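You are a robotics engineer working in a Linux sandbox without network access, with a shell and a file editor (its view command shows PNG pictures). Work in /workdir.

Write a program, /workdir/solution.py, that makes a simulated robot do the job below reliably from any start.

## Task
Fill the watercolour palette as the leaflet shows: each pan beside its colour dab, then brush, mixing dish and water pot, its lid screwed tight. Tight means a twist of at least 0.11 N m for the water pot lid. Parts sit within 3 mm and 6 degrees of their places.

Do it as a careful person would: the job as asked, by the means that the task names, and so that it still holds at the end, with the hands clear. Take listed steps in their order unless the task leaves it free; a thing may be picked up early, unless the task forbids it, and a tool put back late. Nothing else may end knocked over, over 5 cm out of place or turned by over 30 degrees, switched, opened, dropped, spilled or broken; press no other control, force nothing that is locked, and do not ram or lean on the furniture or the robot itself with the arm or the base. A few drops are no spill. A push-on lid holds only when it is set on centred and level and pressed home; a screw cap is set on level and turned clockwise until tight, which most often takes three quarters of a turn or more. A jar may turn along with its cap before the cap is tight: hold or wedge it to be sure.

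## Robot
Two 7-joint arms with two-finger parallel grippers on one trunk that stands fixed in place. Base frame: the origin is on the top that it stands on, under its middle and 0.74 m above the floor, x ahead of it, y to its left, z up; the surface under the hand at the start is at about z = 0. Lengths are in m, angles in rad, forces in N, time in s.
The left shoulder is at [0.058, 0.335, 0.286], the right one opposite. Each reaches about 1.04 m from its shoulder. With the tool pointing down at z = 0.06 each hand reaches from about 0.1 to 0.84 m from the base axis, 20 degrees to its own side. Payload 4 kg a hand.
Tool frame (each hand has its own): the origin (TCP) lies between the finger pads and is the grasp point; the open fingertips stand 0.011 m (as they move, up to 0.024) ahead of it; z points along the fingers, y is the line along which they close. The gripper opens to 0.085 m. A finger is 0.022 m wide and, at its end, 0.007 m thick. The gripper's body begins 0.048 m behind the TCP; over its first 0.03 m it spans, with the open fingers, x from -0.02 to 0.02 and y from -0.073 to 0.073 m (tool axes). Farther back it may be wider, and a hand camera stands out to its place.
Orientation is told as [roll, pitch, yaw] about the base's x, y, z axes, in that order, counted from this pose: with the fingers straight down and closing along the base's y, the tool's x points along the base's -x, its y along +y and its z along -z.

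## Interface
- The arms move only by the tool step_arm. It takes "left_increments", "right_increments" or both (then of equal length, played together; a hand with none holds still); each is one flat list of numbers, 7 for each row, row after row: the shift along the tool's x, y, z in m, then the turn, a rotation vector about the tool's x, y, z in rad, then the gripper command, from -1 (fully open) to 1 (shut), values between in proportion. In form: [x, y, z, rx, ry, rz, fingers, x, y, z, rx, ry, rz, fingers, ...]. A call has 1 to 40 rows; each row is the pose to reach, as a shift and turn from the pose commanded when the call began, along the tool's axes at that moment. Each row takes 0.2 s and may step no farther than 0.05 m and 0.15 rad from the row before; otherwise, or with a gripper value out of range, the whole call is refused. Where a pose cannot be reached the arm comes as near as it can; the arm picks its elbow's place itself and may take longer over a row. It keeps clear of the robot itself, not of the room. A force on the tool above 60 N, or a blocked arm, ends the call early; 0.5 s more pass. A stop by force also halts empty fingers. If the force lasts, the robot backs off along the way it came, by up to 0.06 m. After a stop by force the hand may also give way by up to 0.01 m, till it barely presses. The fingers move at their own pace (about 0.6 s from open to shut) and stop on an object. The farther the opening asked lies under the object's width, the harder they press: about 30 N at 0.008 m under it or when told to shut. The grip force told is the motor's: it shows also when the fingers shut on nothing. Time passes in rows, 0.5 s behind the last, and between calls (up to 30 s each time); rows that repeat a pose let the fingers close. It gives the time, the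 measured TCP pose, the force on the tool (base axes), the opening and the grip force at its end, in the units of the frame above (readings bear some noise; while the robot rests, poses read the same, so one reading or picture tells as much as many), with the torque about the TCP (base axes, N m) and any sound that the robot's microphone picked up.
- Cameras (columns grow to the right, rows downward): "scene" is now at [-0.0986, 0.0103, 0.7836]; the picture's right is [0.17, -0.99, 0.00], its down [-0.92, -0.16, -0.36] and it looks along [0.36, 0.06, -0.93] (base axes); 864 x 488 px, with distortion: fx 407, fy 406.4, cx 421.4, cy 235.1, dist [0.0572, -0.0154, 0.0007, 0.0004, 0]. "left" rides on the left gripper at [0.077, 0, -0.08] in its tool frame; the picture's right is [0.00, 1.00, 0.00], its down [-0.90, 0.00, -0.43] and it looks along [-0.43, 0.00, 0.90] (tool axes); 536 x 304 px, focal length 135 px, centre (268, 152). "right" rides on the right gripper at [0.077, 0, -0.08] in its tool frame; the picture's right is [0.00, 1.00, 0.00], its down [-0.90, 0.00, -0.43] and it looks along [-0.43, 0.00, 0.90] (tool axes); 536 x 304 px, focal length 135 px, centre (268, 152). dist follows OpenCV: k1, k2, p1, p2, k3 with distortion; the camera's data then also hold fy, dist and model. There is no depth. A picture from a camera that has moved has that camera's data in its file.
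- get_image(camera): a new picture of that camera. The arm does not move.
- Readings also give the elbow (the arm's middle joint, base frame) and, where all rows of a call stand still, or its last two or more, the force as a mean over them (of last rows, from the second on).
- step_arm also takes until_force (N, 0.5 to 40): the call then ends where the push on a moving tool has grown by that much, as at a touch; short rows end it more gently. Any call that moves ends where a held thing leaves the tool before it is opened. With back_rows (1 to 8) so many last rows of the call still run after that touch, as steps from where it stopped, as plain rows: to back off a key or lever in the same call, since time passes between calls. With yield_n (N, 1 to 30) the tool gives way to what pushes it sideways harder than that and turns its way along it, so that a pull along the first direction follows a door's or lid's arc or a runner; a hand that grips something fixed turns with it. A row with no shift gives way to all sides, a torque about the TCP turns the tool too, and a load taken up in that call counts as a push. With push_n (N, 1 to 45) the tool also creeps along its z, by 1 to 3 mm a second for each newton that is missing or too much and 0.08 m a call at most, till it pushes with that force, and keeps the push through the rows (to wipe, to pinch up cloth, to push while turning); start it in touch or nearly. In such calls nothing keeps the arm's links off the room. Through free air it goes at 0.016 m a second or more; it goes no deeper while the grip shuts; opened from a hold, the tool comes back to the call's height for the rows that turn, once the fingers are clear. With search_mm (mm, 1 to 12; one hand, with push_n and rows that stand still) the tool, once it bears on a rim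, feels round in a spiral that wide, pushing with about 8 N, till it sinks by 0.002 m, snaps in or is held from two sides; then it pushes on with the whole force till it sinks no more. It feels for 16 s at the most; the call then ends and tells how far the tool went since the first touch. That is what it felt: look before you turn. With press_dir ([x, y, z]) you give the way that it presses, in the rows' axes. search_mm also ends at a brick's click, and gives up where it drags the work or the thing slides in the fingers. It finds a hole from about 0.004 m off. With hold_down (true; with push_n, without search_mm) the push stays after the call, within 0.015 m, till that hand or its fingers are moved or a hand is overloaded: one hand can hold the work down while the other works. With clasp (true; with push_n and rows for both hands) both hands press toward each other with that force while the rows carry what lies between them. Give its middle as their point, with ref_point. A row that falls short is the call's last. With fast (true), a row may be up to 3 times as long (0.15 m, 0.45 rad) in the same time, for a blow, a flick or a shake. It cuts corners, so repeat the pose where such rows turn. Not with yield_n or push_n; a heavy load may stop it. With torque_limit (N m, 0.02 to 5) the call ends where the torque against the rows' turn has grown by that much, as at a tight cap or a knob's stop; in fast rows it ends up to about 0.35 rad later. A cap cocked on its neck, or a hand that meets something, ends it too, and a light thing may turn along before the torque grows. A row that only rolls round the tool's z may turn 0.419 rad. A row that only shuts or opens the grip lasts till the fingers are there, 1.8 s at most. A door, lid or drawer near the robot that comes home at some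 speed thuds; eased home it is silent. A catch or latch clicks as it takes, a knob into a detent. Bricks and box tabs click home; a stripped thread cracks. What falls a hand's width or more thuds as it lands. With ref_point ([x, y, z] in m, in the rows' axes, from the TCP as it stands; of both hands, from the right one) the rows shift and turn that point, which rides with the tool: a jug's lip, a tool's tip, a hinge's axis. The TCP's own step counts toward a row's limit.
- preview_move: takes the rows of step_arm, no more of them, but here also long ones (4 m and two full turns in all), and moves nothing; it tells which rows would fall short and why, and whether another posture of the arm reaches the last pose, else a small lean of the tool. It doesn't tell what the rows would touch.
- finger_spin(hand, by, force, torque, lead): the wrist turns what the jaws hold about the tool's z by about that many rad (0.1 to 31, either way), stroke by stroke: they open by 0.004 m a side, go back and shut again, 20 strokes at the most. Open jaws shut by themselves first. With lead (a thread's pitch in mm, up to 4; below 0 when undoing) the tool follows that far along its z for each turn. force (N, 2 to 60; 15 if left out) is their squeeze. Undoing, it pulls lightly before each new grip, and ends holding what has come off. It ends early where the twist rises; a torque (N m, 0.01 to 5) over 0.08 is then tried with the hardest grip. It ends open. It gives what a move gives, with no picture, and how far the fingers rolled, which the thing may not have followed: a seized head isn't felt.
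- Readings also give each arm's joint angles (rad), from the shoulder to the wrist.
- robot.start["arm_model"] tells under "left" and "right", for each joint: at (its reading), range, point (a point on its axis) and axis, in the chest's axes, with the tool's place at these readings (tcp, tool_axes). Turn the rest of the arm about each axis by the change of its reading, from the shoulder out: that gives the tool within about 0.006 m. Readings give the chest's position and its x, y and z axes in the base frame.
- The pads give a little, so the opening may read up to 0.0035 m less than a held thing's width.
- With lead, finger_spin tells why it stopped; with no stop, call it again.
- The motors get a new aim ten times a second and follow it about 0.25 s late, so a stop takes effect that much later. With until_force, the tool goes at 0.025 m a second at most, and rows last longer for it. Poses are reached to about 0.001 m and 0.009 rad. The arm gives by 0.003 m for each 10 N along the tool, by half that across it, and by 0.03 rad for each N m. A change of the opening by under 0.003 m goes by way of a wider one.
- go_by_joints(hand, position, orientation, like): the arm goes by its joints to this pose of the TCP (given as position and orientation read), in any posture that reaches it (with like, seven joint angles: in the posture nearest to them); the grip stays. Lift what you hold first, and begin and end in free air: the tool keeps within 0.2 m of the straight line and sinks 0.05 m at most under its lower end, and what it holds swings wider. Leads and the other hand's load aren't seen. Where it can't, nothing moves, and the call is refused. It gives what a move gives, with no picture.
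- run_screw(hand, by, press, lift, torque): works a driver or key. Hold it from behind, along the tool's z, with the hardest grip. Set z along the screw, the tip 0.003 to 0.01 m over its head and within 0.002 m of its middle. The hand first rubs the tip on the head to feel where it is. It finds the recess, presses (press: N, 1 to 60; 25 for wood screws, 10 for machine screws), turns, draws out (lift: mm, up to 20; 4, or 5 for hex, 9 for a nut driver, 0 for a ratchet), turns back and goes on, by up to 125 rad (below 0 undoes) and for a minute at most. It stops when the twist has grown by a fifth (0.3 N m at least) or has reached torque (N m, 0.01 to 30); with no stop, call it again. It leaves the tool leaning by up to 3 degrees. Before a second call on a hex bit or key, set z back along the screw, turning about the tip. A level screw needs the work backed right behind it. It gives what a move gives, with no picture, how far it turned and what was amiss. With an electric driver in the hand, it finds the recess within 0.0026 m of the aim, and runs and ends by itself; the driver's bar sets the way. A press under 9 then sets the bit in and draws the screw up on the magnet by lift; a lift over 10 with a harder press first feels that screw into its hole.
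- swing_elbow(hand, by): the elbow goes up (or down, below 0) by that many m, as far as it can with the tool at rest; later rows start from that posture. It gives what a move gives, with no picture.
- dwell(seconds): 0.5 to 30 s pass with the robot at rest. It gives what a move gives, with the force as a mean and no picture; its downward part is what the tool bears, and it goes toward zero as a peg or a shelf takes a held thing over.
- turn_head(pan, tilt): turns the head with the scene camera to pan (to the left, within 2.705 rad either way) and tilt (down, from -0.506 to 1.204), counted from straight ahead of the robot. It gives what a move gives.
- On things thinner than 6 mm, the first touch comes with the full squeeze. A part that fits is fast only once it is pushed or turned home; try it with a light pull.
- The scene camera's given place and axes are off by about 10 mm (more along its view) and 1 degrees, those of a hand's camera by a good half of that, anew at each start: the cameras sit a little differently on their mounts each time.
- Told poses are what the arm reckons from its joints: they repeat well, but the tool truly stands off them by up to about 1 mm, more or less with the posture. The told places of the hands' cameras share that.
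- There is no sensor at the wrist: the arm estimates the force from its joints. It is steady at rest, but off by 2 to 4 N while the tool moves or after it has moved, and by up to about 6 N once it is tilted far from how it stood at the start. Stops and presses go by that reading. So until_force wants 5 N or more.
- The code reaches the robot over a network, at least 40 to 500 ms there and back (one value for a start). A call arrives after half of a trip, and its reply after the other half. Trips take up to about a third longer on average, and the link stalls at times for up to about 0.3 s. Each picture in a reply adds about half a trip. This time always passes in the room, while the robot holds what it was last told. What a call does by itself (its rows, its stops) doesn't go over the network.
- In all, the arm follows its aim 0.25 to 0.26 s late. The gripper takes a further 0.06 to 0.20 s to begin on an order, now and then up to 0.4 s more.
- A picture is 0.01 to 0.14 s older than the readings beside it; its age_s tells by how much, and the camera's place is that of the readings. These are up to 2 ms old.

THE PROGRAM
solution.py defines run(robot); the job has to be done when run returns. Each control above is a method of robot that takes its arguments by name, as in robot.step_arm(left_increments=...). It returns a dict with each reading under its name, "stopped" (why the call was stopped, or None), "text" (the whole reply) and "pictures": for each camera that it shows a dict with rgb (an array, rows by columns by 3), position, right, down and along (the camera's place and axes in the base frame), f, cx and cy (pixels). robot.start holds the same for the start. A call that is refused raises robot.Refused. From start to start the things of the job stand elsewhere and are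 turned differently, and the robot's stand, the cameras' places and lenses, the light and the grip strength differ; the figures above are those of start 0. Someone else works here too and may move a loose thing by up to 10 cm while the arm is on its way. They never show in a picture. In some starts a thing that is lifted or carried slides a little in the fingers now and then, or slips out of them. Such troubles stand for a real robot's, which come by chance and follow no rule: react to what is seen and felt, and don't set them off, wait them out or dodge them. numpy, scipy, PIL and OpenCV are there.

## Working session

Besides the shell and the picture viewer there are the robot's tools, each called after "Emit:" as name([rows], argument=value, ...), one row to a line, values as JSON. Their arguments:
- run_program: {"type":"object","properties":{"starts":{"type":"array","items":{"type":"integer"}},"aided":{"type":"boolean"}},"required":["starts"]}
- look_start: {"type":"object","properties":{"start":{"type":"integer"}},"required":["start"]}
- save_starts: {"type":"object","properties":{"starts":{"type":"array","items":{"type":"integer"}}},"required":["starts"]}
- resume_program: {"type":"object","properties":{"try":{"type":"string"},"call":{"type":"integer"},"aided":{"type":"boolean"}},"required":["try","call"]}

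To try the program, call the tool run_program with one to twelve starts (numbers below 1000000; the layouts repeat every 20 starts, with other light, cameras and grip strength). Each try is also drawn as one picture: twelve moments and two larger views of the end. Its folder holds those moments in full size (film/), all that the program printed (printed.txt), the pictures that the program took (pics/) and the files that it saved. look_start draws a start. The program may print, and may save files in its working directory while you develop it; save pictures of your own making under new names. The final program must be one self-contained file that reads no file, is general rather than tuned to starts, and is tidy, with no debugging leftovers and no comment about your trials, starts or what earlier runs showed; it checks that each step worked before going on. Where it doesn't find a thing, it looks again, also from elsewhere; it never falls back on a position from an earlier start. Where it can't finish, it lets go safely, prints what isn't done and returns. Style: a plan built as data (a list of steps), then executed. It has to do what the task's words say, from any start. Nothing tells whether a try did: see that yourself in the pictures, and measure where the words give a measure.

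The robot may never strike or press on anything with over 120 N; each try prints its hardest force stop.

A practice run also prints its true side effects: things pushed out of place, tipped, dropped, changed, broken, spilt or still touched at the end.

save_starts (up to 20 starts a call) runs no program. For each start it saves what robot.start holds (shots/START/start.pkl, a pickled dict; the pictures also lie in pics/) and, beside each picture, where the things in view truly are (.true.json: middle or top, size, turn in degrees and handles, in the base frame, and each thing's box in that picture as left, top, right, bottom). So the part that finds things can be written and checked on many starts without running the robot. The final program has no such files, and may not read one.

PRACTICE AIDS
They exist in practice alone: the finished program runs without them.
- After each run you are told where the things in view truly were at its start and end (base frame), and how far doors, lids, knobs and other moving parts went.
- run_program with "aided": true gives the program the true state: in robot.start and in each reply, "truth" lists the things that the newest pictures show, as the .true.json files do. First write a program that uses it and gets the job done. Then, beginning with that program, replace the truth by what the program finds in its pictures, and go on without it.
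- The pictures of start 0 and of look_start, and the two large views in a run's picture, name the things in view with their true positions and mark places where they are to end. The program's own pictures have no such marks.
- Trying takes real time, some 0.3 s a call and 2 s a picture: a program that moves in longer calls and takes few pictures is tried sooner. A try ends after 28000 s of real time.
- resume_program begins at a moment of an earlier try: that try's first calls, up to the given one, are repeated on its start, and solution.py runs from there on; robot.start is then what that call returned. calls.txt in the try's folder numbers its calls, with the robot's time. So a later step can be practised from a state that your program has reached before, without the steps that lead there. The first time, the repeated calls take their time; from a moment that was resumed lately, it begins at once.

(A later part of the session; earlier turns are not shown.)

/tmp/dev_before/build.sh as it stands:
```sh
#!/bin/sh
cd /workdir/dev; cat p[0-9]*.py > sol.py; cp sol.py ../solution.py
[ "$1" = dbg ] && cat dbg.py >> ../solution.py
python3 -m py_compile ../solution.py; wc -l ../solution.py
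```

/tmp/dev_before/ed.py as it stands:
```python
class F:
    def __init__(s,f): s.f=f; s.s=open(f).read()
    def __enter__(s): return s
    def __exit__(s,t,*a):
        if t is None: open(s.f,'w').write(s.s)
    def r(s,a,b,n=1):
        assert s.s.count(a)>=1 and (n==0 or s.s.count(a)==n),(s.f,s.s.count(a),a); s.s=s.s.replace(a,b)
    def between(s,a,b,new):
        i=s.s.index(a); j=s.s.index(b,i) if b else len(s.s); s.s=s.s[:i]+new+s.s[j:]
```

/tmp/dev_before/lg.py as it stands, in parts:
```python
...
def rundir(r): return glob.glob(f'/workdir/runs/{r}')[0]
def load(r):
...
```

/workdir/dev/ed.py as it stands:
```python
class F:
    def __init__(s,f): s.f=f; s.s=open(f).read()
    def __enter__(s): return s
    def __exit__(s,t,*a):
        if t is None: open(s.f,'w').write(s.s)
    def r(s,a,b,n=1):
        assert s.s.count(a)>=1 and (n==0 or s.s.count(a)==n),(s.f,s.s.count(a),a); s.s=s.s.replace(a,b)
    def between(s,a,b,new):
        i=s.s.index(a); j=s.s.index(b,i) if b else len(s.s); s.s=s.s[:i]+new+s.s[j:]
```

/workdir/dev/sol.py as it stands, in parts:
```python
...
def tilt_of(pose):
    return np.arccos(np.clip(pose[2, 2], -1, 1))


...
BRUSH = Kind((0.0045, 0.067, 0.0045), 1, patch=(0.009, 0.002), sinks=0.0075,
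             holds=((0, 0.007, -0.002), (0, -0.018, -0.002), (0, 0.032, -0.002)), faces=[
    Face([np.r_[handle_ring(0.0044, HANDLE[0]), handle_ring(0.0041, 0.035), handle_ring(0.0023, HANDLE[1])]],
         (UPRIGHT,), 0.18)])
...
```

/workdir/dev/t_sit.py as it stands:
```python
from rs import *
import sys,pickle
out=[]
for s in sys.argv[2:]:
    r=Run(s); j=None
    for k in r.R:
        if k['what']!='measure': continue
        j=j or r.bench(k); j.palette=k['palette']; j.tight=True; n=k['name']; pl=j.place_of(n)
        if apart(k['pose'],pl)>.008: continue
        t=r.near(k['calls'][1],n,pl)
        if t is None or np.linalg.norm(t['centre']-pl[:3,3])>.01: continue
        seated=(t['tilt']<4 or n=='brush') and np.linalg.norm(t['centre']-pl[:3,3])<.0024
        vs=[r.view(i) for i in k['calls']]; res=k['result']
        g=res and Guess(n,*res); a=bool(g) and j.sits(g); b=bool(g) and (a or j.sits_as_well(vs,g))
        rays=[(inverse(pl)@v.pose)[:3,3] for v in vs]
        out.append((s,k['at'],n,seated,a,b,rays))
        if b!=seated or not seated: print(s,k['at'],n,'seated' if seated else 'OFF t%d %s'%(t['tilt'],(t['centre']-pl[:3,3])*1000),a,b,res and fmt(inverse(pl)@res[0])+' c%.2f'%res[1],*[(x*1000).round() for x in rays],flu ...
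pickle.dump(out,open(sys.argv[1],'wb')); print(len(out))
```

```bash
cd /workdir/dev; cat lg.py; cat dbg.py
```

```text
import pickle,glob,cv2,numpy as np
def rundir(r): return glob.glob(f'/workdir/runs/{r}')[0]
def load(r):
    f=open(rundir(r)+'/shots.pkl','rb'); L=[]
    files={c:sorted(glob.glob(rundir(r)+f'/pics/*_{c}.png'),key=lambda x:int(x.split('/')[-1].split('_')[0])) for c in ('left','right','scene')}
    while True:
        try: n,k,o=pickle.load(f)
        except EOFError: return L
        if isinstance(o,dict):
            for c,p in o['pictures'].items():
                while True:
                    p['file']=files[c].pop(0); im=cv2.imread(p['file'])[...,::-1].copy()
                    if int(im.astype(np.int64).sum())==p['rgb']: break
                p['rgb']=im
        L.append((n,k,o))


# ---- debugging recorder
import pickle as _pk, time as _tm, traceback as _tb
np.set_printoptions(precision=1, suppress=True, linewidth=200)
class _Rec:
    def __init__(s, r):
        s.r = r; s.start = r.start; s.Refused = r.Refused; s.n = 0; s.t = 0; s.truth = []; s.live = not type(r).__name__.startswith('Fake')
        if s.live: s.f = open('shots.pkl', 'wb'); s.dump('start', {}, r.start)
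    def dump(s, n, k, o):
        if not s.live: return
        if isinstance(o, dict):
            o = dict(o); o['pictures'] = {c: {**p, 'rgb': int(np.asarray(p['rgb']).astype(np.int64).sum())} for c, p in (o.get('pictures') or {}).items()}
        _pk.dump((n, k, o), s.f); s.f.flush()
    def __getattr__(s, n):
        def call(**k):
            if s.t > 2000: raise RuntimeError('too long')
            try: o = getattr(s.r, n)(**k)
            except s.Refused as e: s.dump(n, k, str(e)); print('   REFUSED', n, e); raise
            s.n += 1; s.dump(n, k, o); s.t = o.get('t', s.t)
            if n == 'get_image' and o.get('truth'): s.truth = o['truth']['things'] if isinstance(o['truth'], dict) else o['truth']
            snd = [l for l in o['text'].split('\n') if 'sound' in l or 'heard' in l or 'leant' in l]
            if (o.get('stopped') and 'as was asked' not in o['stopped']) or snd: _p('STOP', o.get('stopped'), snd)
            if n == 'finger_spin': _p('spin', o['fingers rolled'], o[k['hand'] + '_position'])
            for h in ('left', 'right'):
                if h + '_increments' in k and abs(o[h + '_joint angles'][2]) > 1.7: _p('POSTURE', h, o[h + '_joint angles'])
            return o
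        return call
def _p(*a): print('  [%d %.0fs]' % (_R.n, _R.t), *a)
def _fmt(p): return '%s y%.0f t%.1f' % (p[:3, 3] * 1000, np.degrees(yaw_of(p)), np.degrees(tilt_of(p)))
def _vs(name, p):
    key = {'brush': 'pocket brush', 'pot': 'square water pot', 'dish': 'mixing dish', 'lid': 'water pot lid'}.get(name, 'paint pan')
    c = [t for t in _R.truth if t['name'] == key]
    if not c: return ''
    t = min(c, key=lambda t: np.linalg.norm(t['centre'] - p[:3, 3]))
    return '| err %s y%.0f true t%s' % ((p[:3, 3] - t['centre']) * 1000, (np.degrees(yaw_of(p)) - t['yaw'] + 45) % 90 - 45, t['tilt'])
def _after(owner, fn, hook):
    f = owner[fn] if isinstance(owner, dict) else getattr(owner, fn)
    def g(*a, **k):
        t = _tm.process_time(); r = f(*a, **k); hook(r, _tm.process_time() - t, *a); return r
    owner.__setitem__(fn, g) if isinstance(owner, dict) else setattr(owner, fn, g)
_vi = View.__init__
def _vinit(s, *a, **k): _vi(s, *a, **k); s.call = _R.n
View.__init__ = _vinit
def _keep(what, views, name, pose, r):
    _R.dump('#' + what, dict(calls=[v.call for v in views], name=name, pose=pose, result=r, palette=_J.palette, boards=_J.boards, cam=dict(vars(views[0].camera))), None)
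_after(globals(), 'measure_part', lambda r, t, v, k, *g: (_keep('measure', v, k.name, k.pose, r and (r.pose, r.cost)), _p('measure', k.name, ('%s c%.2f %s %s' % (_fmt(r.pose), r.cost, KINDS[k.name].face(r.pose).colour or '', _vs(k.name, r.pose))) if r else 'NONE at ' + _fmt(k.pose) + _vs(k.name, k.pose))))
_after(globals(), 'measure_load', lambda r, t, v, l: (_keep('load', [v], l.name, l.pose, r), _p('load', l.name, 'NONE' if r is None else _vs(l.name, v.tool @ r))))
_after(globals(), 'fit_camera', lambda r, t, c, *a: _p('camera', c.mount[:3, 3] * 1000, turn_of(c.mount) * 1000, c.white, 'palette', _fmt(r), [len(d) for _, d in a[0]], 'misfit %.2f' % max(np.median(abs(dab_errors(v, d, r))) for v, d in a[0])))
_after(Job, 'plan', lambda r, t, j, n, *a: _p('plan %s %s w%.0f lean%.0f/%.0f play%.0f c%.1f/%.1f %s %.1fs' % (n, r.arm.name, r.grip.width * 1000, np.degrees(tilt_of(r.pick.tool @ DOWN)), np.degrees(tilt_of(r.place.tool @ DOWN)), (r.pick.opening - r.grip.width) * 1000, r.grip.cost, r.cost, '' if r.final else 'STAGE', t)))
_SEEN = []
def _stock(r, t, j, v, *a):
    new = [(n, g) for n, g in j.loose.items() if g not in _SEEN and g.cost > .6]; _SEEN.extend(g for n, g in new); _keep('stock', [v], None, None, None)
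    _p('stock %.1fs' % t, ' '.join('%s(%.0f,%.0f)%.1f' % (n, *g.pose[:2, 3] * 1000, g.cost) for n, g in new), 'MISSING', *[n for n in KINDS if n not in j.poses()])
_after(Job, 'take_stock', _stock)
_after(Job, 'lower', lambda r, t, j, tool, *a: _p('lower', r, (j.arm.pose - tool)[:3, 3] * 1000, 'palette', _fmt(j.palette)))
_after(Job, '__init__', lambda r, t, j, *a: globals().__setitem__('_J', j))
ATTEMPTS = 10
_after(globals(), 'fit_part', lambda r, t, v, n, p, s, *a: s[1] == 0.0004 and _p('held', n, (inverse(v[0].tool) @ (r[0] - p))[:3, 3] * 1000, np.degrees(turn_of(inverse(v[0].tool) @ r[0] @ inverse(p) @ v[0].tool)), 'm%.2f' % r[1], 'prior', _vs(n, p)))
_tv, _mv = Arm.travel, Arm.move
def _travel(s, goal, room, *a, **k):
    s._room = room
    try: _tv(s, goal, room, *a, **k)
    finally: s._room = None
def _move(s, *poses, **k):
    if getattr(s, '_room', None):
        g = np.array([s._room.hand_gaps(p, s.gap) for p in poses]); i, j = np.unravel_index(g.argmin(), g.shape)
        if g.min() < 0.002: _p('ROUTE gap %.0f at %d/%d' % (g.min() * 1000, i, len(poses)), s.name, _fmt(poses[i] @ DOWN), 'solid', inverse(s._room.into[j])[:3, 3] * 1000, s._room.half[j] * 1000)
    _mv(s, *poses, **k)
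Arm.travel, Arm.move = _travel, _move
def _loud(fn):
    f = getattr(Job, fn)
    def g(*a, **k):
        try: return f(*a, **k)
        except (Setback, RuntimeError): raise
        except Exception: print(_tb.format_exc()); raise
    setattr(Job, fn, g)
for _f in ('put', 'inspect', 'survey', 'withdraw', 'recover'): _loud(_f)
_run = run
def run(robot):
    global _R
    _R = _Rec(robot); t = _tm.time(); c = _tm.process_time()
    try: _run(_R)
    except Exception:
        if not _R.live: raise
        print(_tb.format_exc())
    if _R.live: _R.f.close()
    print((' ' * 3100 + '\n') + 'calls', _R.n, 'sim', _R.t, 'real %.0f cpu %.0f' % (_tm.time() - t, _tm.process_time() - c))
```

```bash
cd /workdir/dev; cat >> lg.py <<'E'

def raw(r):
    f=open(rundir(r)+'/shots.pkl','rb')
    while True:
        try: yield pickle.load(f)
        except EOFError: return
E
sed -i "s|try: L=pickle.load.*|try: L=list(raw(s))|" t_bs.py; ./py t_bs.py
```

```text
Traceback (most recent call last):
  File "/workdir/dev/t_bs.py", line 16, in <module>
    if apart(p,pl)>.012: continue
       ~~~~~^^^^^^
  File "/workdir/dev/sol.py", line 67, in apart
    return np.linalg.norm(a[:2, 3] - b[:2, 3])
                          ~^^^^^^^
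IndexError: invalid index to scalar variable.
```

```bash
cd /workdir/dev; sed -i "s|p=res\[1\] if isinstance.*|p=res[0]|" t_bs.py; ./py t_bs.py
```

```text
017_start55 418 x [-0.3 -0.1] z [1.  3.6] y -2.2 | true [ 0.  -2.   0.5] -91.0 9
017_start60 445 x [ 0.4 -0.2] z [5.2 2.9] y -0.7 | true [-1.  -0.1  0.5] -90.0 9
023_start115 434 x [0.3 0.7] z [0.8 4. ] y -0.5 | true [ 0.3 -1.1  0.5] -90.0 9
023_start132 443 x [1.1 0.8] z [3.6 2.4] y -0.2 | true [ 0.6 -0.7  0.5] -90.0 9
025_start119 671 x [-0.2  0.2] z [-0.   3.7] y -0.1 | true [ 0.1 -0.6  0.5] -91.0 9
025_start125 665 x [-0.6  0.2] z [-0.2  4.3] y -0.8 | true [-0.3 -0.9  0.5] -90.0 9
025_start137 406 x [-1.2 -0.9] z [2.6 4.3] y -3.5 | true [-0.6 -4.3  0.5] -90.0 15
025_start137 410 x [-0.6 -0.4] z [2.2 4.6] y -4.0 | true [-0.2 -4.5  0.5] -90.0 15
025_start137 414 x [-0.6 -0.2] z [2.2 4.2] y -4.1 | true [-0.  -4.4  0.5] -90.0 15
025_start137 418 x [-0.7 -0.3] z [2.7 4.5] y -3.9 | true [-0.2 -4.4  0.5] -90.0 15
025_start137 437 x [-0.7 -0.7] z [2.8 5.4] y 0.7 | true [-1.   1.4  0.5] -90.0 15
025_start137 441 x [-0.8 -1. ] z [2.9 5.6] y 1.2 | true [-1.   1.6  0.5] -90.0 15
025_start137 445 x [-0.7 -0.8] z [2.9 5.4] y 1.2 | true [-1.   1.5  0.5] -90.0 15
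025_start137 449 x [-0.8 -0.8] z [2.3 4.8] y 1.3 | true [-1.1  1.6  0.5] -90.0 15
025_start137 464 x [-0.6 -0.6] z [2.3 5.1] y -0.1 | true [-0.9  0.5  0.5] -90.0 9
025_start137 468 x [-0.8 -0.8] z [2.8 5.3] y -0.0 | true [-0.9  0.6  0.5] -90.0 9
025_start137 472 x [-0.8 -0.9] z [2.9 5.3] y 0.1 | true [-1.   0.6  0.5] -90.0 9
025_start137 476 x [-0.7 -0.7] z [2.4 4.8] y 0.3 | true [-1.1  0.5  0.5] -90.0 9
025_start137 491 x [-0.4 -0.4] z [2.4 4.7] y -0.2 | true [-0.1  0.4  0.5] -90.0 9
025_start137 495 x [-0.3 -0.2] z [3.1 4.7] y 0.3 | true [0.1 0.6 0.5] -90.0 9
025_start137 499 x [-0.2 -0.1] z [3.1 4.6] y 0.2 | true [0.1 0.5 0.5] -90.0 9
025_start140 606 x [-0.7 -0.6] z [1.7 3.9] y -0.9 | true [0.3 0.5 0.5] -90.0 9
025_start140 610 x [-0.7 -0.7] z [1.8 4.2] y -0.7 | true [0.4 0.7 0.5] -90.0 9
025_start140 614 x [-0.7 -0.4] z [2. 4.] y -0.5 | true [0.3 0.5 0.5] -90.0 9
025_start140 618 x [-0.7 -0.5] z [2.1 4.2] y -0.6 | true [0.3 0.7 0.5] -90.0 9
025_start140 633 x [-0.2 -0.7] z [1.6 3.7] y -0.0 | true [0.5 0.5 0.5] -90.0 9
025_start140 641 x [ 0.  -0.6] z [1.9 3.9] y -0.0 | true [0.7 0.6 0.5] -90.0 9
025_start140 645 x [-0.1 -0.7] z [1.7 4.2] y 0.1 | true [0.6 0.6 0.5] -90.0 9
025_start140 664 x [-0.4 -0.8] z [1.4 3.6] y -0.3 | true [-0.6  0.7  0.5] -90.0 9
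025_start140 668 x [-0.4 -0.6] z [1.9 3.8] y -0.5 | true [-0.4  0.7  0.5] -90.0 9
025_start141 493 x [ 0.  -0.2] z [2.6 3.7] y 3.1 | true [0.6 3.  0.5] -90.0 9
025_start141 501 x [ 0.1 -0. ] z [2.1 3.6] y 2.9 | true [0.4 3.  0.5] -90.0 9
025_start141 520 x [-0.6 -0.7] z [2.3 5.1] y -1.1 | true [-0.5 -0.1  0.5] -90.0 11
025_start141 524 x [-0.6 -0.4] z [1.9 3.9] y -0.6 | true [-0.7  0.1  0.5] -90.0 11
025_start141 528 x [-0.5 -0.7] z [1.8 4.5] y -0.6 | true [-0.8  0.1  0.5] -90.0 11
025_start141 532 x [-0.6 -0.6] z [1.8 4.4] y -0.6 | true [-0.6  0.1  0.5] -90.0 11
```

```bash
cd /workdir/dev; ./py - <<'E'
from ed import F
with F('p8_bench.py') as f:
    f.r('''        aside, above = (0.002, 0.0038) if kind is BRUSH else (0.0024, 0.0025)
        return (np.hypot(*off[:2, 3]) < aside and proud < above and turn < 0.1 and tilt_of(off) < 0.2
''','''        # Shadows blur the brush's height, but in line with the slots of its cradles it can only lie in them.
        aside, above, askew = (0.002, 0.009, 0.045) if kind is BRUSH else (0.0024, 0.0025, 0.1)
        return (np.hypot(*off[:2, 3]) < aside and proud < above and turn < askew and tilt_of(off) < 0.2
''')
E
./build.sh; timeout 570 ./py t_sit.py /tmp/s.pkl $(ls ../runs|grep ^025) | cut -c1-170
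```

```text
2118 ../solution.py
025_start119 53 orange OFF t0 [ 2.6 -5.1  4. ] False False [ 2.2 -5.1  3.6] y-180 t1.0 c0.12 [ 97.  -4. 127.] [ 24. -69. 134.]
025_start119 57 orange OFF t0 [ 2.6 -5.2  4. ] False False [ 2.5 -5.3  3.4] y-180 t1.3 c0.10 [-13. -65. 137.] [ 57.  -5. 137.]
025_start119 145 purple OFF t9 [-5.3  0.8  3. ] False False [-5.5  0.9  1.7] y175 t7.5 c0.06 [ 75.  -0. 155.] [ -9.  59. 141.]
025_start119 149 purple OFF t9 [-5.2  0.8  3. ] False False [-5.6  1.   1.8] y174 t9.3 c0.06 [-14.  60. 142.] [ 56.  -0. 141.]
025_start119 182 pink OFF t0 [ 3.8 -3.5  4. ] False False [ 4.2 -3.5  3.5] y-1 t6.1 c0.07 [  3. -85. 153.] [-71. -31. 140.]
025_start119 186 pink OFF t0 [ 3.7 -3.6  4. ] False False [ 4.  -3.5  3.1] y0 t4.7 c0.04 [-66. -34. 143.] [  2.  27. 144.]
025_start119 271 green OFF t9 [ 3.3 -0.8  3. ] False False [ 3.3 -1.4  2.1] y174 t10.2 c0.14 [ 84.  -4. 154.] [ -8. -77. 140.]
025_start119 275 green OFF t9 [ 3.4 -1.   3. ] False False [ 3.5 -1.3  1.7] y174 t9.9 c0.08 [ -5. -64. 142.] [ 58.  28. 142.]
025_start119 279 green OFF t9 [ 3.4 -1.   3. ] False False [ 3.6 -1.3  1.8] y174 t9.8 c0.08 [ 58.  28. 142.] [ -5. -63. 142.]
025_start119 283 green OFF t9 [ 3.4 -0.8  3. ] False False [ 3.8 -1.3  1.8] y174 t10.1 c0.08 [ -4. -62. 142.] [ 57.  28. 143.]
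025_start119 347 ochre OFF t15 [ 0.3 -2.7  3. ] False False [ 2.6 -1.4  5.5] y175 t5.1 c0.25 [ -2. -88. 154.] [ 75.   7. 140.]
025_start119 351 ochre OFF t15 [ 0.3 -2.6  3. ] False False [ 0.2 -3.   1.4] y176 t18.2 c0.12 [ 77.   6. 146.] [ -0. -62. 146.]
025_start119 365 ochre seated False False [1.9 1.5 2.3] y-1 t9.4 c0.20 [  -1. -108.  126.] [ 74.   7. 141.]
025_start119 387 grey OFF t0 [-2.6 -4.2  4. ] False False [-2.9 -4.   4.1] y-180 t2.4 c0.14 [ 78.  -6. 155.] [-38. -50. 140.]
025_start119 391 grey OFF t0 [-2.6 -4.   4. ] False False [-2.5 -3.6  3.9] y180 t1.5 c0.01 [-41. -53. 144.] [ 59.  -6. 144.]
025_start119 477 black OFF t9 [ 4.4 -1.2  3. ] False False [ 5.  -0.4  1.5] y1 t10.6 c0.03 [  4. -83. 153.] [ -1.  28. 140.]
025_start119 481 black OFF t9 [ 4.5 -1.2  3. ] False False [ 5.  -0.5  1.2] y1 t10.4 c0.00 [  3.  29. 142.] [  3. -62. 142.]
025_start119 522 brush OFF t9 [0.  4.2 0.5] False False [-0.3  5.4  1.7] y-0 t1.7 c0.23 [ -2. -69. 144.] [-108.  -46.  169.]
025_start119 526 brush OFF t9 [0.1 3.9 0.5] False False [-0.2  4.8  2. ] y-0 t1.4 c0.18 [ -1. -55. 141.] [-109.  -41.  170.]
025_start119 530 brush OFF t9 [0.1 4.  0.5] False False [-0.4  4.9  2.2] y-0 t1.6 c0.22 [ -1. -56. 143.] [-109.  -41.  171.]
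025_start119 534 brush OFF t9 [0.2 3.7 0.5] False False [-0.3  4.5  1.6] y-0 t1.4 c0.22 [ -1. -56. 142.] [-109.  -41.  171.]
025_start119 582 dish OFF t7 [-2.8 -2.3  2.5] False False [-2.6 -1.6  1.8] y59 t9.1 c0.27 [-45. -72. 153.] [-50.  38. 141.]
025_start119 586 dish OFF t7 [-2.7 -1.9  2.5] False False [-2.8 -1.3  2.3] y59 t9.8 c0.07 [-51.  37. 142.] [ 53. -22. 142.]
025_start119 622 pot OFF t0 [-4.2 -3.   8. ] False False [-4.6 -2.9  6.7] y90 t3.6 c0.28 [ -5. -83. 156.] [-62.   7. 141.]
025_start119 626 pot OFF t0 [-4.1 -3.1  8. ] False False [-3.6 -2.9  7. ] y89 t2.8 c0.12 [-65.   6. 147.] [ -6. -64. 147.]
025_start119 640 pot seated False False None [ -1. -82. 140.] [-62.   8. 140.]
025_start125 54 orange OFF t14 [-0.8 -1.5  2. ] False False [ 0.2 -2.1  0.8] y-178 t11.7 c0.06 [ 53.  -5. 173.] [-39.  45. 139.]
025_start125 60 orange OFF t14 [-0.2 -2.   2. ] False False [-0.8 -2.7  1.9] y-178 t21.0 c0.22 [ -1.  24. 147.] [-32. -56. 167.]
025_start125 69 orange OFF t15 [-0.1 -2.9  2. ] False False [ 0.1 -2.6  1.4] y-178 t13.3 c0.15 [ -2.  24. 147.] [ 85.  59. 118.]
025_start125 74 orange OFF t15 [-0.1 -2.7  2. ] False False [-0.6 -2.9  1.8] y-179 t20.2 c0.14 [ -2.  24. 148.] [-31. -58. 167.]
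025_start125 78 orange OFF t15 [-0.1 -3.   2. ] False False [ 0.1 -2.5  1.4] y-179 t13.0 c0.13 [ -3.  24. 148.] [ 84.  59. 119.]
025_start125 112 yellow OFF t16 [0.2 3.8 3. ] False False [-0.5  4.3  1.6] y0 t19.0 c0.07 [ -1. -74. 159.] [ 48.  36. 146.]
025_start125 116 yellow OFF t16 [0.3 4.  3. ] False False [-0.6  3.9  1.7] y0 t15.0 c0.09 [ -2. -59. 148.] [ -1.  31. 148.]
025_start125 120 yellow OFF t16 [0.2 3.9 3. ] False False [-0.5  3.7  0.9] y0 t13.9 c0.18 [ -1.  31. 148.] [ -2. -59. 148.]
025_start125 221 pink OFF t9 [-3.9 -0.5  3. ] False False [-4.3 -1.5  1.4] y-179 t13.8 c0.27 [  -5. -111.  137.] [ 47.  35. 147.]
025_start125 225 pink OFF t9 [-4.  -0.5  3. ] False False [-4.2 -1.   1.3] y-180 t8.8 c0.02 [ 43.  34. 148.] [ 25. -57. 148.]
025_start125 276 green OFF t0 [2.7 5.4 4. ] False False [2.6 5.1 4. ] y-0 t4.0 c0.14 [108.   4. 138.] [ 43. -61. 140.]
025_start125 280 green OFF t0 [2.5 5.4 4. ] False False [2.2 5.8 3.5] y0 t0.8 c0.03 [ 47. -55. 144.] [ 46.  65. 143.]
025_start125 325 teal OFF t15 [0.9 1.1 2. ] False False [0.5 1.6 1.2] y-5 t8.7 c0.11 [   2. -102.  138.] [ 74. -31. 137.]
025_start125 329 teal OFF t15 [0.8 0.9 2. ] False False [0.3 2.  1.9] y-4 t19.0 c0.03 [ 73. -30. 138.] [ 34.  52. 157.]
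025_start125 333 teal OFF t15 [0.8 1.  2. ] False False [0.5 1.5 1.4] y-4 t10.9 c0.01 [ 69. -32. 148.] [  20. -103.  128.]
025_start125 337 teal OFF t15 [0.8 1.  2. ] False False [0.5 1.4 1.5] y-5 t10.0 c0.02 [ 70. -32. 148.] [  19. -103.  128.]
025_start125 370 ochre OFF t9 [-4.2 -0.2  3. ] False False [-5.2 -0.7  1.1] y2 t10.9 c0.18 [  -6. -114.  138.] [ 59. -44. 140.]
025_start125 374 ochre OFF t9 [-4.  -0.6  3. ] False False [-4.7 -0.6  1.5] y0 t7.6 c0.04 [ 64. -35. 148.] [ 89.  61. 137.]
025_start125 378 ochre OFF t9 [-4.2 -0.4  3. ] False False [-4.8 -1.2  1.3] y1 t9.7 c0.15 [ 54.   6. 148.] [  6. -80. 139.]
025_start125 392 ochre seated False False [1.9 1.8 3.6] y-0 t13.1 c0.26 [ -1. -90. 155.] [ 59.   7. 146.]
025_start125 472 black OFF t9 [-3.6 -0.6  3. ] False False [-3.7 -0.5  1.2] y3 t10.2 c0.03 [ -5. -87. 158.] [ 76.   6. 146.]
025_start125 476 black OFF t9 [-3.2 -0.9  3. ] False False [-3.2 -0.9  1.6] y3 t12.2 c0.02 [ 73.   5. 148.] [ -5. -64. 147.]
025_start125 499 ochre seated False False [ 0.5 -2.8  3. ] y-180 t12.8 c0.22 [120.  58. 151.] [ 65. -83. 172.]
025_start125 499 grey seated False False [ 0.7 -1.9  2.9] y-179 t16.6 c0.15 [120. 104. 151.] [ 65. -36. 172.]
025_start125 526 brush OFF t9 [-0.7 -6.1  0.5] False False [-0.4 -5.7  1.8] y0 t0.6 c0.21 [ -1. -80. 152.] [108. -52. 173.]
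025_start125 530 brush OFF t9 [-0.5 -6.   0.5] False False [-0.7 -5.1  0.5] y0 t0.8 c0.14 [ -2. -69. 148.] [108. -57. 175.]
025_start125 534 brush OFF t9 [-0.6 -6.2  0.5] False False [-0.6 -5.5  1.1] y0 t0.9 c0.14 [ -2. -69. 147.] [108. -56. 173.]
025_start125 538 brush OFF t9 [-0.6 -6.1  0.5] False False [-0.7 -5.4  0.5] y0 t0.6 c0.10 [ -3. -68. 148.] [109. -56. 173.]
025_start125 592 pot OFF t14 [ 0.9 -0.   4. ] True True [-0.   2.1 -2.4] y87 t3.5 c0.31 [ -1. -86. 161.] [-62.   6. 146.]
025_start125 648 lid seated False False [-0.3  1.5 -2.4] y4 t12.1 c0.19 [-40. -72. 152.] [ 54. -23. 146.]
025_start125 656 lid seated False False [ 0.4  0.4 -1.6] y-5 t14.2 c0.11 [ 24.  64. 147.] [  9. -63. 139.]
025_start125 664 yellow seated False False [-0.4 -1.5 -0.9] y1 t19.7 c0.22 [ 27.  28. 237.] [  -5. -151.  192.]
025_start125 664 ochre seated False False [0.3 3.7 2.9] y1 t22.2 c0.35 [ 90.  75. 237.] [  57. -104.  192.]
025_start125 664 grey seated False False None [ 90. 121. 237.] [ 57. -58. 192.]
025_start135 66 orange OFF t8 [1.3 0.  2. ] False False [ 1.8 -0.2  1.7] y180 t9.4 c0.08 [ 74.   3. 150.] [ 23. -63. 128.]
025_start135 70 orange OFF t8 [1.3 0.1 2. ] False False [ 1.8 -0.2  1.9] y180 t8.8 c0.11 [ 54.   3. 157.] [-17. -57. 138.]
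025_start135 74 orange OFF t8 [ 1.3 -0.   2. ] False False [ 1.9 -0.1  1.8] y180 t8.9 c0.10 [ 13. -59. 138.] [ 25.  46. 138.]
025_start135 78 orange OFF t8 [1.4 0.  2. ] False False [ 1.9 -0.2  2. ] y180 t9.2 c0.10 [ 25.  47. 138.] [ 14. -58. 137.]
025_start135 111 yellow OFF t15 [-0.8 -2.4  3. ] False False [-0.5 -2.5  1.9] y176 t16.2 c0.13 [  1. -73. 150.] [ 46.  47. 135.]
025_start135 115 yellow OFF t15 [-0.7 -2.7  3. ] False False [-0.5 -2.8  2. ] y176 t16.9 c0.07 [ 46.  45. 137.] [-40.  41. 137.]
025_start135 119 yellow OFF t15 [-1.  -2.4  3. ] False False [-0.8 -2.9  1.4] y176 t19.1 c0.10 [  3.  35. 138.] [ 73. -25. 157.]
025_start135 151 red OFF t15 [-1.7 -1.9  2. ] False False [-1.1 -2.5  1.4] y-3 t16.1 c0.15 [  3. -79. 149.] [ 47.  47. 135.]
025_start135 155 red OFF t15 [-1.8 -2.1  2. ] False False [-1.1 -2.6  1.8] y-3 t14.9 c0.21 [ 45.  45. 137.] [-41.  41. 137.]
025_start135 159 red OFF t15 [-2.1 -2.   2. ] False False [-1.3 -2.8  1.5] y-3 t17.3 c0.28 [  2.  36. 137.] [ 73. -24. 158.]
025_start135 225 purple OFF t16 [-0.7 -3.4  3. ] False False [-0.3 -3.8  2. ] y179 t15.6 c0.07 [ 91.  -2. 131.] [-14. -68. 136.]
025_start135 229 purple OFF t16 [-0.6 -3.5  3. ] False False [-0.2 -3.8  1.7] y179 t14.4 c0.06 [ 52.  -0. 137.] [ 21.  93. 122.]
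025_start135 233 purple OFF t16 [-0.6 -3.5  3. ] False False [-0.2 -3.7  1.9] y179 t14.6 c0.07 [ 51.  -0. 138.] [ 21.  93. 122.]
025_start135 237 purple OFF t16 [-0.6 -3.6  3. ] False False [-0.2 -3.8  1.8] y179 t14.5 c0.07 [ 51.  -0. 138.] [ 21.  93. 123.]
025_start135 269 pink OFF t8 [ 2.2 -0.6  2. ] False False [ 2.3 -0.5  1.4] y-4 t9.0 c0.01 [  6. -73. 149.] [  4.  38. 136.]
025_start135 273 pink OFF t8 [ 2.2 -0.8  2. ] False False [ 2.3 -0.9  1.5] y-4 t9.0 c0.00 [  6. -53. 137.] [ 48.  47. 138.]
025_start135 283 pink OFF t10 [7.2 0.3 3. ] False False [ 7.4 -0.1  2. ] y0 t10.6 c0.01 [  1.  38. 136.] [ 71. -22. 135.]
025_start135 288 pink OFF t10 [7.5 0.3 3. ] False False [7.6 0.2 1.9] y0 t11.2 c0.00 [ 36. -43. 138.] [-22.  71. 143.]
025_start135 374 teal OFF t0 [-3.2 -4.3  4. ] False False [-2.7 -4.   3.4] y0 t1.1 c0.06 [  0. -97. 130.] [ 70.   6. 133.]
025_start135 378 teal OFF t0 [-3.  -4.5  4. ] False False [-2.4 -3.9  3.7] y-0 t1.9 c0.05 [ 67.   2. 137.] [  2. -69. 129.]
025_start135 382 teal OFF t0 [-3.  -4.3  4. ] False False [-2.3 -4.   3.6] y0 t1.1 c0.04 [ 67.   2. 138.] [  2. -69. 130.]
025_start135 386 teal OFF t0 [-2.9 -4.5  4. ] False False [-2.3 -4.   3.4] y0 t1.7 c0.04 [ 68.   2. 137.] [  2. -70. 129.]
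025_start135 419 ochre OFF t17 [2.  2.3 4. ] False False [2.6 2.  3.5] y0 t14.8 c0.00 [  8. -93. 130.] [ 69. -20. 126.]
025_start135 423 ochre OFF t17 [1.9 2.  4. ] False False [2.7 1.7 3.4] y1 t14.4 c0.02 [ 54. -50. 129.] [-42. -83. 113.]
025_start135 457 grey OFF t15 [-0.1 -2.4  2. ] False False [ 0.2 -2.6  1.6] y-178 t14.4 c0.00 [ 73.  -1. 149.] [-19. -57. 136.]
025_start135 461 grey OFF t15 [ 0.  -2.2  2. ] False False [ 0.4 -2.6  1.8] y-178 t14.8 c0.00 [ 44.  25. 137.] [-18. -59. 188.]
025_start135 465 grey OFF t15 [ 0.  -2.2  2. ] False False [ 0.4 -2.6  2. ] y-178 t14.9 c0.00 [ 43.  25. 138.] [-18. -60. 188.]
025_start135 469 grey OFF t15 [-0.1 -2.3  2. ] False False [ 0.3 -2.7  1.7] y-178 t14.7 c0.00 [ 43.  27. 137.] [-18. -59. 188.]
025_start135 593 brush OFF t9 [-0.6  4.8  0.5] False False [-0.6  4.8  1.5] y0 t0.5 c0.15 [  3. -59. 142.] [105. -37. 167.]
025_start135 597 brush OFF t9 [-0.5  4.8  0.5] False False [-0.7  5.1  1.2] y0 t0.4 c0.04 [  4. -48. 137.] [105. -31. 169.]
025_start135 601 brush OFF t9 [-0.4  4.8  0.5] False False [-0.6  4.6  1.4] y0 t0.8 c0.13 [  3. -46. 138.] [106. -32. 168.]
025_start135 605 brush OFF t9 [-0.5  4.5  0.5] False False [-0.7  4.7  1.4] y0 t0.7 c0.07 [  4. -47. 137.] [105. -32. 167.]
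025_start135 640 dish OFF t8 [-2.7  0.8  2.5] False False [-3.6  0.7  2.5] y58 t8.9 c0.17 [-75.  47. 154.] [ 60.  27. 140.]
025_start135 644 dish OFF t8 [-3.2  1.   2.5] False False [-4.   1.1  2.7] y58 t9.4 c0.22 [ 56.  28. 143.] [-32.  58. 143.]
025_start135 685 pot OFF t15 [3.7 1.  4. ] False False [2.6 1.1 3.2] y-179 t15.2 c0.19 [ 10.  85. 156.] [-56.  -6. 140.]
025_start135 689 pot OFF t15 [3.6 0.8 4. ] False False [2.5 0.7 3.1] y-180 t15.2 c0.18 [-53.  -5. 143.] [  7.  64. 144.]
025_start135 693 pot OFF t15 [3.5 0.7 4. ] False False [2.5 0.7 3.1] y-179 t14.3 c0.20 [  7.  64. 144.] [-53.  -6. 143.]
025_start135 697 pot OFF t15 [3.6 0.8 4. ] False False [2.5 0.5 3.2] y-180 t14.6 c0.12 [-53.  -6. 143.] [  7.  64. 144.]
025_start135 740 grey seated False False [ 0.7 -1.6  1.4] y-0 t8.1 c0.14 [113. 107. 175.] [ 56. -35. 164.]
025_start136 101 yellow OFF t15 [-0.6  1.6  2. ] False False [-0.5  2.2  1.1] y-176 t17.7 c0.14 [  4.  82. 149.] [  5. -36. 135.]
025_start136 105 yellow OFF t15 [-0.6  1.5  2. ] False False [-0.6  2.   1.6] y-176 t16.9 c0.10 [  5. -34. 136.] [ 75.  26. 156.]
025_start136 197 pink OFF t0 [ 5.3 -2.5  4. ] False False [ 5.8 -3.4  3.2] y180 t2.3 c0.02 [  3. -74. 149.] [ -1.  38. 135.]
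025_start136 201 pink OFF t0 [ 5.1 -2.4  4. ] False False [ 5.6 -3.1  3.5] y180 t1.2 c0.00 [  5.  35. 138.] [  5. -75. 151.]
025_start136 268 green OFF t0 [-4.9 -2.3  4. ] False False [-4.6 -2.5  3.5] y180 t0.4 c0.07 [ 69.  -8. 148.] [-15. -66. 135.]
025_start136 272 green OFF t0 [-5.  -2.3  4. ] False False [-4.7 -2.3  3.5] y-180 t0.4 c0.06 [-20. -68. 139.] [ 50.  -8. 139.]
025_start136 304 teal OFF t8 [ 3.2 -0.4  3. ] False False [ 3.6 -0.6  1.9] y176 t8.5 c0.04 [ 10.  75. 148.] [  5. -36. 136.]
025_start136 308 teal OFF t8 [ 3.2 -0.4  3. ] False False [ 3.6 -0.7  1.9] y176 t8.3 c0.06 [ 10. -37. 137.] [  9.  53. 137.]
025_start136 376 grey OFF t9 [-3.8  1.2  3. ] False False [-2.6  1.8  3.4] y-3 t5.9 c0.10 [ 45.  -3. 167.] [-41.  39. 135.]
025_start136 380 grey OFF t9 [-3.8  1.3  3. ] False False [-2.6  1.5  3.5] y-3 t3.3 c0.10 [-43.  40. 138.] [ 48.  23. 138.]
025_start136 423 grey OFF t8 [-1.9 -0.5  2. ] False False [-1.8 -0.1  1.4] y180 t7.8 c0.00 [ 75.  -5. 146.] [-15. -66. 135.]
025_start136 427 grey OFF t8 [-1.9 -0.5  2. ] False False [-1.8 -0.1  1.5] y180 t8.6 c0.00 [-17. -66. 136.] [ 53.  -6. 136.]
025_start136 496 brown seated False False [-0.9 -1.4  2.1] y179 t10.4 c0.14 [  5. 108.  97.] [-65.  23. 134.]
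025_start136 554 brush OFF t9 [-0.1  6.7  0.5] False False [0.5 6.2 2.2] y0 t0.4 c0.11 [  7.  87. 140.] [-99.  42. 165.]
025_start136 558 brush OFF t9 [-0.2  6.7  0.5] False False [0.4 5.9 1.5] y-0 t0.0 c0.15 [-90.  33. 120.] [  6.  88. 142.]
025_start136 590 dish OFF t10 [ 3.1 -3.3  3.5] False False [ 3.5 -3.2  3.2] y150 t9.8 c0.17 [ 10.  71. 148.] [ 78. -18. 134.]
025_start136 594 dish OFF t10 [ 3.  -3.   3.5] False False [ 3.3 -3.   3.1] y152 t9.8 c0.06 [ 35.  41. 138.] [ 53. -50. 159.]
025_start136 598 dish OFF t10 [ 3.1 -3.2  3.5] False False [ 3.5 -3.1  3.1] y58 t9.6 c0.21 [  8.  51. 138.] [ 69. -19. 158.]
025_start136 602 dish OFF t10 [ 2.5 -3.   3.5] False False [ 3.  -3.   3.2] y59 t9.5 c0.19 [-20.  47. 138.] [ 67.  16. 138.]
025_start136 634 pot OFF t14 [0.4 2.2 4. ] False False [ 0.9  5.3 -0.8] y180 t1.2 c0.38 [  9.  70. 150.] [-55. -15. 135.]
025_start136 638 pot OFF t14 [0.4 2.2 4. ] False False [0.7 1.6 3.5] y-179 t13.5 c0.16 [-54. -11. 135.] [  6.  59. 135.]
025_start137 54 orange OFF t8 [-1.1 -0.9  2. ] False False [-2.  -0.4  1.8] y-176 t8.0 c0.07 [ 70.  -8. 156.] [-17. -66. 142.]
025_start137 58 orange OFF t8 [-0.9 -1.   2. ] False False [-1.9 -0.5  1.7] y-176 t8.3 c0.07 [-19. -66. 144.] [ 51.  -6. 145.]
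025_start137 361 black OFF t14 [-0.1  0.5  2. ] False False [-0.2  1.3  1.6] y4 t13.6 c0.01 [  0. -73. 153.] [  2.  37. 140.]
025_start137 365 black OFF t14 [-0.1  0.8  2. ] False False [-0.3  1.4  1.4] y4 t14.4 c0.01 [ 62.  18. 141.] [  2. -52. 141.]
025_start137 405 brush OFF t15 [-0.6 -4.3  0.5] False False [-1.  -3.5  3.6] y0 t1.7 c0.19 [  2. -42. 158.] [-103.  -42.  171.]
025_start137 409 brush OFF t15 [-0.2 -4.5  0.5] False False [-0.5 -4.   3.7] y0 t2.3 c0.31 [  2. -57. 143.] [-103.  -46.  174.]
025_start137 413 brush OFF t15 [-0.  -4.4  0.5] False False [-0.4 -4.1  3.4] y0 t1.9 c0.25 [  2. -57. 143.] [-103.  -46.  174.]
025_start137 417 brush OFF t15 [-0.2 -4.4  0.5] False False [-0.5 -3.9  3.7] y0 t1.8 c0.28 [  1. -57. 143.] [-102.  -45.  174.]
025_start137 1076 dish OFF t8 [2.6 0.3 2.5] False False [2.8 0.1 3.1] y-135 t8.0 c0.24 [-27.  66. 156.] [ 66. -17. 143.]
025_start137 1080 dish OFF t8 [3.  0.1 2.5] False False [3.3 0.  2.8] y-132 t7.9 c0.15 [-19.  49. 146.] [ 69. -17. 166.]
025_start137 1084 dish OFF t8 [3.1 0.5 2.5] False False [3.4 0.3 3. ] y-30 t8.5 c0.19 [-18.  49. 145.] [ 70. -17. 166.]
025_start137 1088 dish OFF t8 [3.  0.5 2.5] False False [3.2 0.5 3.1] y-27 t7.9 c0.19 [-18.  50. 146.] [ 69. -16. 166.]
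025_start137 1120 pot OFF t16 [-2.4  0.   4. ] False False [-2.1  0.1  3.6] y-91 t12.7 c0.24 [  2.  73. 157.] [ 49. -47. 143.]
025_start137 1124 pot OFF t16 [-2.3 -0.   4. ] False False [-2.   0.1  3.5] y-91 t11.8 c0.35 [ 47. -48. 146.] [  4.  54. 146.]
025_start138 77 yellow OFF t8 [2.4 0.7 2. ] False False [2.5 0.7 0.9] y-180 t8.2 c0.11 [  1.  79. 153.] [ -3. -35. 139.]
025_start138 81 yellow OFF t8 [2.4 0.6 2. ] False False [2.6 0.7 0.9] y-180 t8.9 c0.09 [  1. -35. 140.] [  1.  56. 140.]
025_start138 117 red OFF t14 [-0.4 -1.2  2. ] False False [ 0.1 -2.   1.5] y-177 t14.9 c0.17 [  1.  68. 152.] [ -2. -34. 139.]
025_start138 121 red OFF t14 [-0.4 -1.1  2. ] False False [-0.1 -1.9  1.9] y-177 t15.0 c0.17 [ -2. -36. 140.] [ -3.  53. 140.]
025_start138 184 pink OFF t8 [-3.3  0.8  3. ] False False [-3.5  0.5  1.2] y175 t7.6 c0.06 [ -6.  77. 152.] [-62. -15. 139.]
025_start138 188 pink OFF t8 [-3.2  1.1  3. ] False False [-3.5  0.9  1.6] y175 t8.1 c0.00 [-65. -14. 139.] [ -5.  56. 139.]
025_start138 239 green OFF t15 [0.2 2.5 2. ] False False [0.6 2.8 1.5] y180 t13.2 c0.06 [ 74.   5. 154.] [-14. -59. 139.]
025_start138 243 green OFF t15 [0.1 2.3 2. ] False False [0.6 3.1 1.2] y179 t14.7 c0.06 [-14. -56. 140.] [ 56.   4. 141.]
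025_start138 297 ochre OFF t0 [-2.7  3.7  4. ] False False [-2.3  2.9  3.6] y180 t3.2 c0.15 [ -4.  77. 153.] [-62. -15. 139.]
025_start138 301 ochre OFF t0 [-2.7  3.9  4. ] False False [-2.6  3.3  4.1] y180 t0.3 c0.00 [-65. -11. 143.] [ -4.  58. 142.]
025_start138 405 brush OFF t9 [-0.1 -4.6  0.5] False False [ 0.1 -5.2  1.9] y0 t0.2 c0.12 [ -1.  77. 144.] [-107.   40.  168.]
025_start138 409 brush OFF t9 [-0.1 -4.4  0.5] False False [-0.  -4.6  1.7] y0 t1.0 c0.20 [ -2.  50. 140.] [-106.   36.  171.]
025_start138 413 brush OFF t9 [-0.1 -4.5  0.5] False False [-0.2 -4.2  2.4] y-0 t1.2 c0.19 [ -2.  51. 140.] [-106.   36.  170.]
025_start138 417 brush OFF t9 [-0.1 -4.5  0.5] False False [-0.3 -4.6  2. ] y-0 t0.9 c0.16 [ -2.  50. 141.] [-107.   36.  171.]
025_start138 468 pot OFF t16 [-1.9  0.6  4. ] False False [-1.3  5.   1.3] y93 t97.6 c0.58 [ -4.  98. 133.] [ 43. -42. 139.]
025_start138 472 pot OFF t16 [-2.6  1.1  4. ] False False [-6.  -0.1  6.3] y-90 t5.4 c0.35 [ 69.  -7. 139.] [-78.  -7. 139.]
025_start138 476 pot OFF t16 [-2.4  0.9  4. ] False False [-2.4  0.1  2.9] y-179 t12.7 c0.14 [-35.  47. 144.] [ 53. -15. 144.]
025_start140 76 yellow OFF t0 [ 4.7 -2.5  4. ] False False [ 4.  -3.   4.1] y-180 t2.4 c0.13 [ -1.  44. 168.] [-65. -18. 138.]
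025_start140 80 yellow OFF t0 [ 4.9 -2.4  4. ] False False [ 4.3 -2.9  3.5] y-180 t1.1 c0.12 [-61. -21. 141.] [ -2.  49. 142.]
025_start140 283 green OFF t16 [ 0.8 -2.2  3. ] False False [-0.  -2.4  1.7] y177 t13.3 c0.06 [ 75.  -7. 155.] [-13. -76. 141.]
025_start140 287 green OFF t16 [ 0.7 -2.1  3. ] False False [-0.  -2.7  2. ] y176 t15.2 c0.06 [ 57.  -4. 142.] [ 30.  93. 125.]
025_start140 291 green OFF t16 [ 0.8 -2.2  3. ] False False [-0.  -2.7  1.9] y176 t14.2 c0.06 [ 57.  -5. 143.] [ 30.  93. 125.]
025_start140 295 green OFF t16 [ 0.6 -2.2  3. ] False False [-0.2 -2.8  1.9] y176 t15.2 c0.06 [ 56.  -5. 143.] [ 29.  93. 125.]
025_start140 424 ochre OFF t14 [ 0.6 -2.1  2. ] False False [-0.4 -2.1  1.4] y-2 t13.3 c0.10 [ -3. -83. 155.] [ 72.  10. 141.]
025_start140 428 ochre OFF t14 [ 0.6 -2.1  2. ] False False [-0.5 -2.2  1.2] y-2 t14.3 c0.01 [ 72.   9. 142.] [ -2. -59. 193.]
025_start140 533 black OFF t0 [-2.2 -3.2  4. ] False False [-3.  -3.4  3.4] y-0 t0.5 c0.00 [ -5. -85. 154.] [ -2.  33. 141.]
025_start140 537 black OFF t0 [-2.4 -3.4  4. ] False False [-3.  -3.4  3.6] y-0 t0.5 c0.00 [ -5.  30. 144.] [ 65. -31. 144.]
025_start140 578 brush OFF t9 [ 0.3 -3.4  0.5] False False [-0.5 -4.9  2.7] y-0 t1.5 c0.12 [ -2. -75. 145.] [-107.  -44.  170.]
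025_start140 582 brush OFF t9 [ 0.3 -3.2  0.5] False False [-0.4 -4.7  2.9] y0 t1.7 c0.14 [ -2. -62. 143.] [-108.  -48.  172.]
025_start140 586 brush OFF t9 [ 0.3 -3.4  0.5] False False [-0.4 -4.7  2.4] y-0 t1.2 c0.15 [ -3. -62. 143.] [-108.  -47.  173.]
025_start140 590 brush OFF t9 [ 0.4 -3.3  0.5] False False [-0.5 -4.7  2.6] y-0 t1.8 c0.17 [ -2. -61. 143.] [-107.  -48.  172.]
025_start140 712 dish OFF t8 [ 2.  -1.2  2.5] False False [ 1.6 -1.6  3.3] y147 t6.4 c0.16 [-37. -68. 154.] [-48.  42. 141.]
025_start140 716 dish OFF t8 [ 1.9 -1.   2.5] False False [ 1.6 -1.6  3.2] y150 t7.2 c0.05 [-46.  41. 145.] [-30. -49. 145.]
025_start141 53 orange OFF t9 [-4.9  0.2  3. ] False False [-4.1  0.7  1.4] y179 t7.5 c0.09 [ 75.  -1. 155.] [-10. -62. 140.]
025_start141 57 orange OFF t9 [-4.7 -0.   3. ] False False [-4.2  0.4  1.9] y-180 t9.7 c0.07 [-14. -61. 142.] [ 56.  -0. 142.]
025_start141 93 yellow OFF t9 [-4.  -0.6  3. ] False False [-3.8 -0.6  1.4] y-175 t9.9 c0.13 [ -2.  82. 153.] [  1. -29. 140.]
025_start141 97 yellow OFF t9 [-4.  -0.7  3. ] False False [-3.8 -0.7  1.2] y-175 t9.5 c0.07 [ -3. -29. 142.] [ -3.  60. 142.]
025_start141 140 red OFF t8 [ 1.7 -1.5  2. ] False False [ 2.3 -1.   1.4] y-3 t8.9 c0.19 [  2. -96. 124.] [-73. -18. 130.]
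025_start141 144 red OFF t8 [ 1.9 -1.6  2. ] False False [ 2.3 -0.9  1.5] y-2 t8.3 c0.28 [-70. -20. 131.] [  0.  41. 131.]
025_start141 148 red OFF t8 [ 1.9 -1.5  2. ] False False [ 2.2 -0.8  1.7] y-2 t7.7 c0.25 [  0.  41. 131.] [  1. -50. 130.]
025_start141 212 pink OFF t15 [-0.1 -2.4  2. ] False False [ 0.1 -2.6  1.2] y177 t17.4 c0.25 [ -3. -73. 142.] [ -2.  41. 129.]
025_start141 216 pink OFF t15 [ 0.1 -2.4  2. ] False False [-0.1 -2.5  2.3] y177 t15.6 c0.01 [ -2.  38. 131.] [ 31.  93. 103.]
025_start141 221 pink OFF t15 [-0.  -2.3  2. ] False False [-0.  -2.8  2.1] y178 t19.1 c0.02 [ 11.  58. 132.] [ 42. -28. 152.]
025_start141 225 pink OFF t15 [-0.2 -2.6  2. ] False False [-0.3 -2.7  1.9] y177 t16.7 c0.01 [ 10.  57. 132.] [-62.  18. 132.]
025_start141 234 pink OFF t16 [-0.  -3.2  3. ] False False [-0.3 -3.1  1.5] y177 t17.2 c0.01 [  0.  38. 130.] [ 67. -25. 150.]
025_start141 300 green OFF t9 [-4.1  0.9  3. ] False False [-4.3  1.3  1.9] y175 t8.6 c0.08 [ 76.   0. 154.] [-10. -61. 141.]
025_start141 304 green OFF t9 [-4.2  0.8  3. ] False False [-4.3  1.3  1.6] y175 t8.6 c0.07 [-15. -61. 143.] [ 57.   0. 142.]
025_start141 340 teal OFF t14 [-0.6  1.2  2. ] False False [0.1 1.7 0.9] y177 t17.2 c0.17 [  3.  88. 154.] [  0. -29. 140.]
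025_start141 344 teal OFF t14 [-0.3  0.9  2. ] False False [0.1 1.3 1.6] y177 t15.8 c0.06 [  2. -28. 141.] [-69.  32. 162.]
025_start141 492 brush OFF t9 [0.6 3.  0.5] False False [-0.1  3.1  3.3] y-0 t1.2 c0.17 [ -1. -34. 149.] [-101.  -32.  163.]
025_start141 496 brush OFF t9 [0.3 2.8 0.5] False False [-0.   2.9  2.7] y-0 t1.7 c0.14 [ -2. -46. 133.] [-102.  -30.  165.]
025_start141 500 brush OFF t9 [0.4 3.  0.5] False False [0.  2.9 3. ] y-0 t1.5 c0.17 [ -2. -46. 132.] [-101.  -30.  165.]
025_start141 504 brush OFF t9 [0.3 3.  0.5] False False [-0.   2.8  2.7] y-0 t1.5 c0.08 [ -2. -46. 132.] [-102.  -30.  166.]
025_start141 566 dish OFF t8 [-4.5 -2.5  2.5] False False [-3.7 -2.6  2.2] y-59 t9.6 c0.17 [-43.  67. 153.] [ 60. -10. 141.]
025_start141 570 dish OFF t8 [-4.5 -2.5  2.5] False False [-3.2 -2.3  2.7] y-58 t8.0 c0.18 [ 57. -12. 143.] [-33.  51. 142.]
025_start141 574 dish OFF t8 [-4.5 -2.5  2.5] False False [-3.4 -2.5  2.4] y-56 t8.6 c0.13 [-33.  51. 143.] [ 58. -12. 144.]
025_start141 578 dish OFF t8 [-4.5 -2.5  2.5] False False [-3.5 -2.6  2.6] y-5 t8.5 c0.19 [ 58. -12. 144.] [-32.  52. 142.]
025_start141 610 pot OFF t14 [ 0.4 -0.7  4. ] False False [ 0.6 -0.5  3.4] y0 t13.3 c0.18 [ 83.  -4. 154.] [ -8.  73. 141.]
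025_start141 614 pot OFF t14 [ 0.4 -0.7  4. ] False False [ 0.8 -0.4  3.6] y0 t13.5 c0.21 [ -8.  74. 144.] [ 61.  -1. 143.]
619
```

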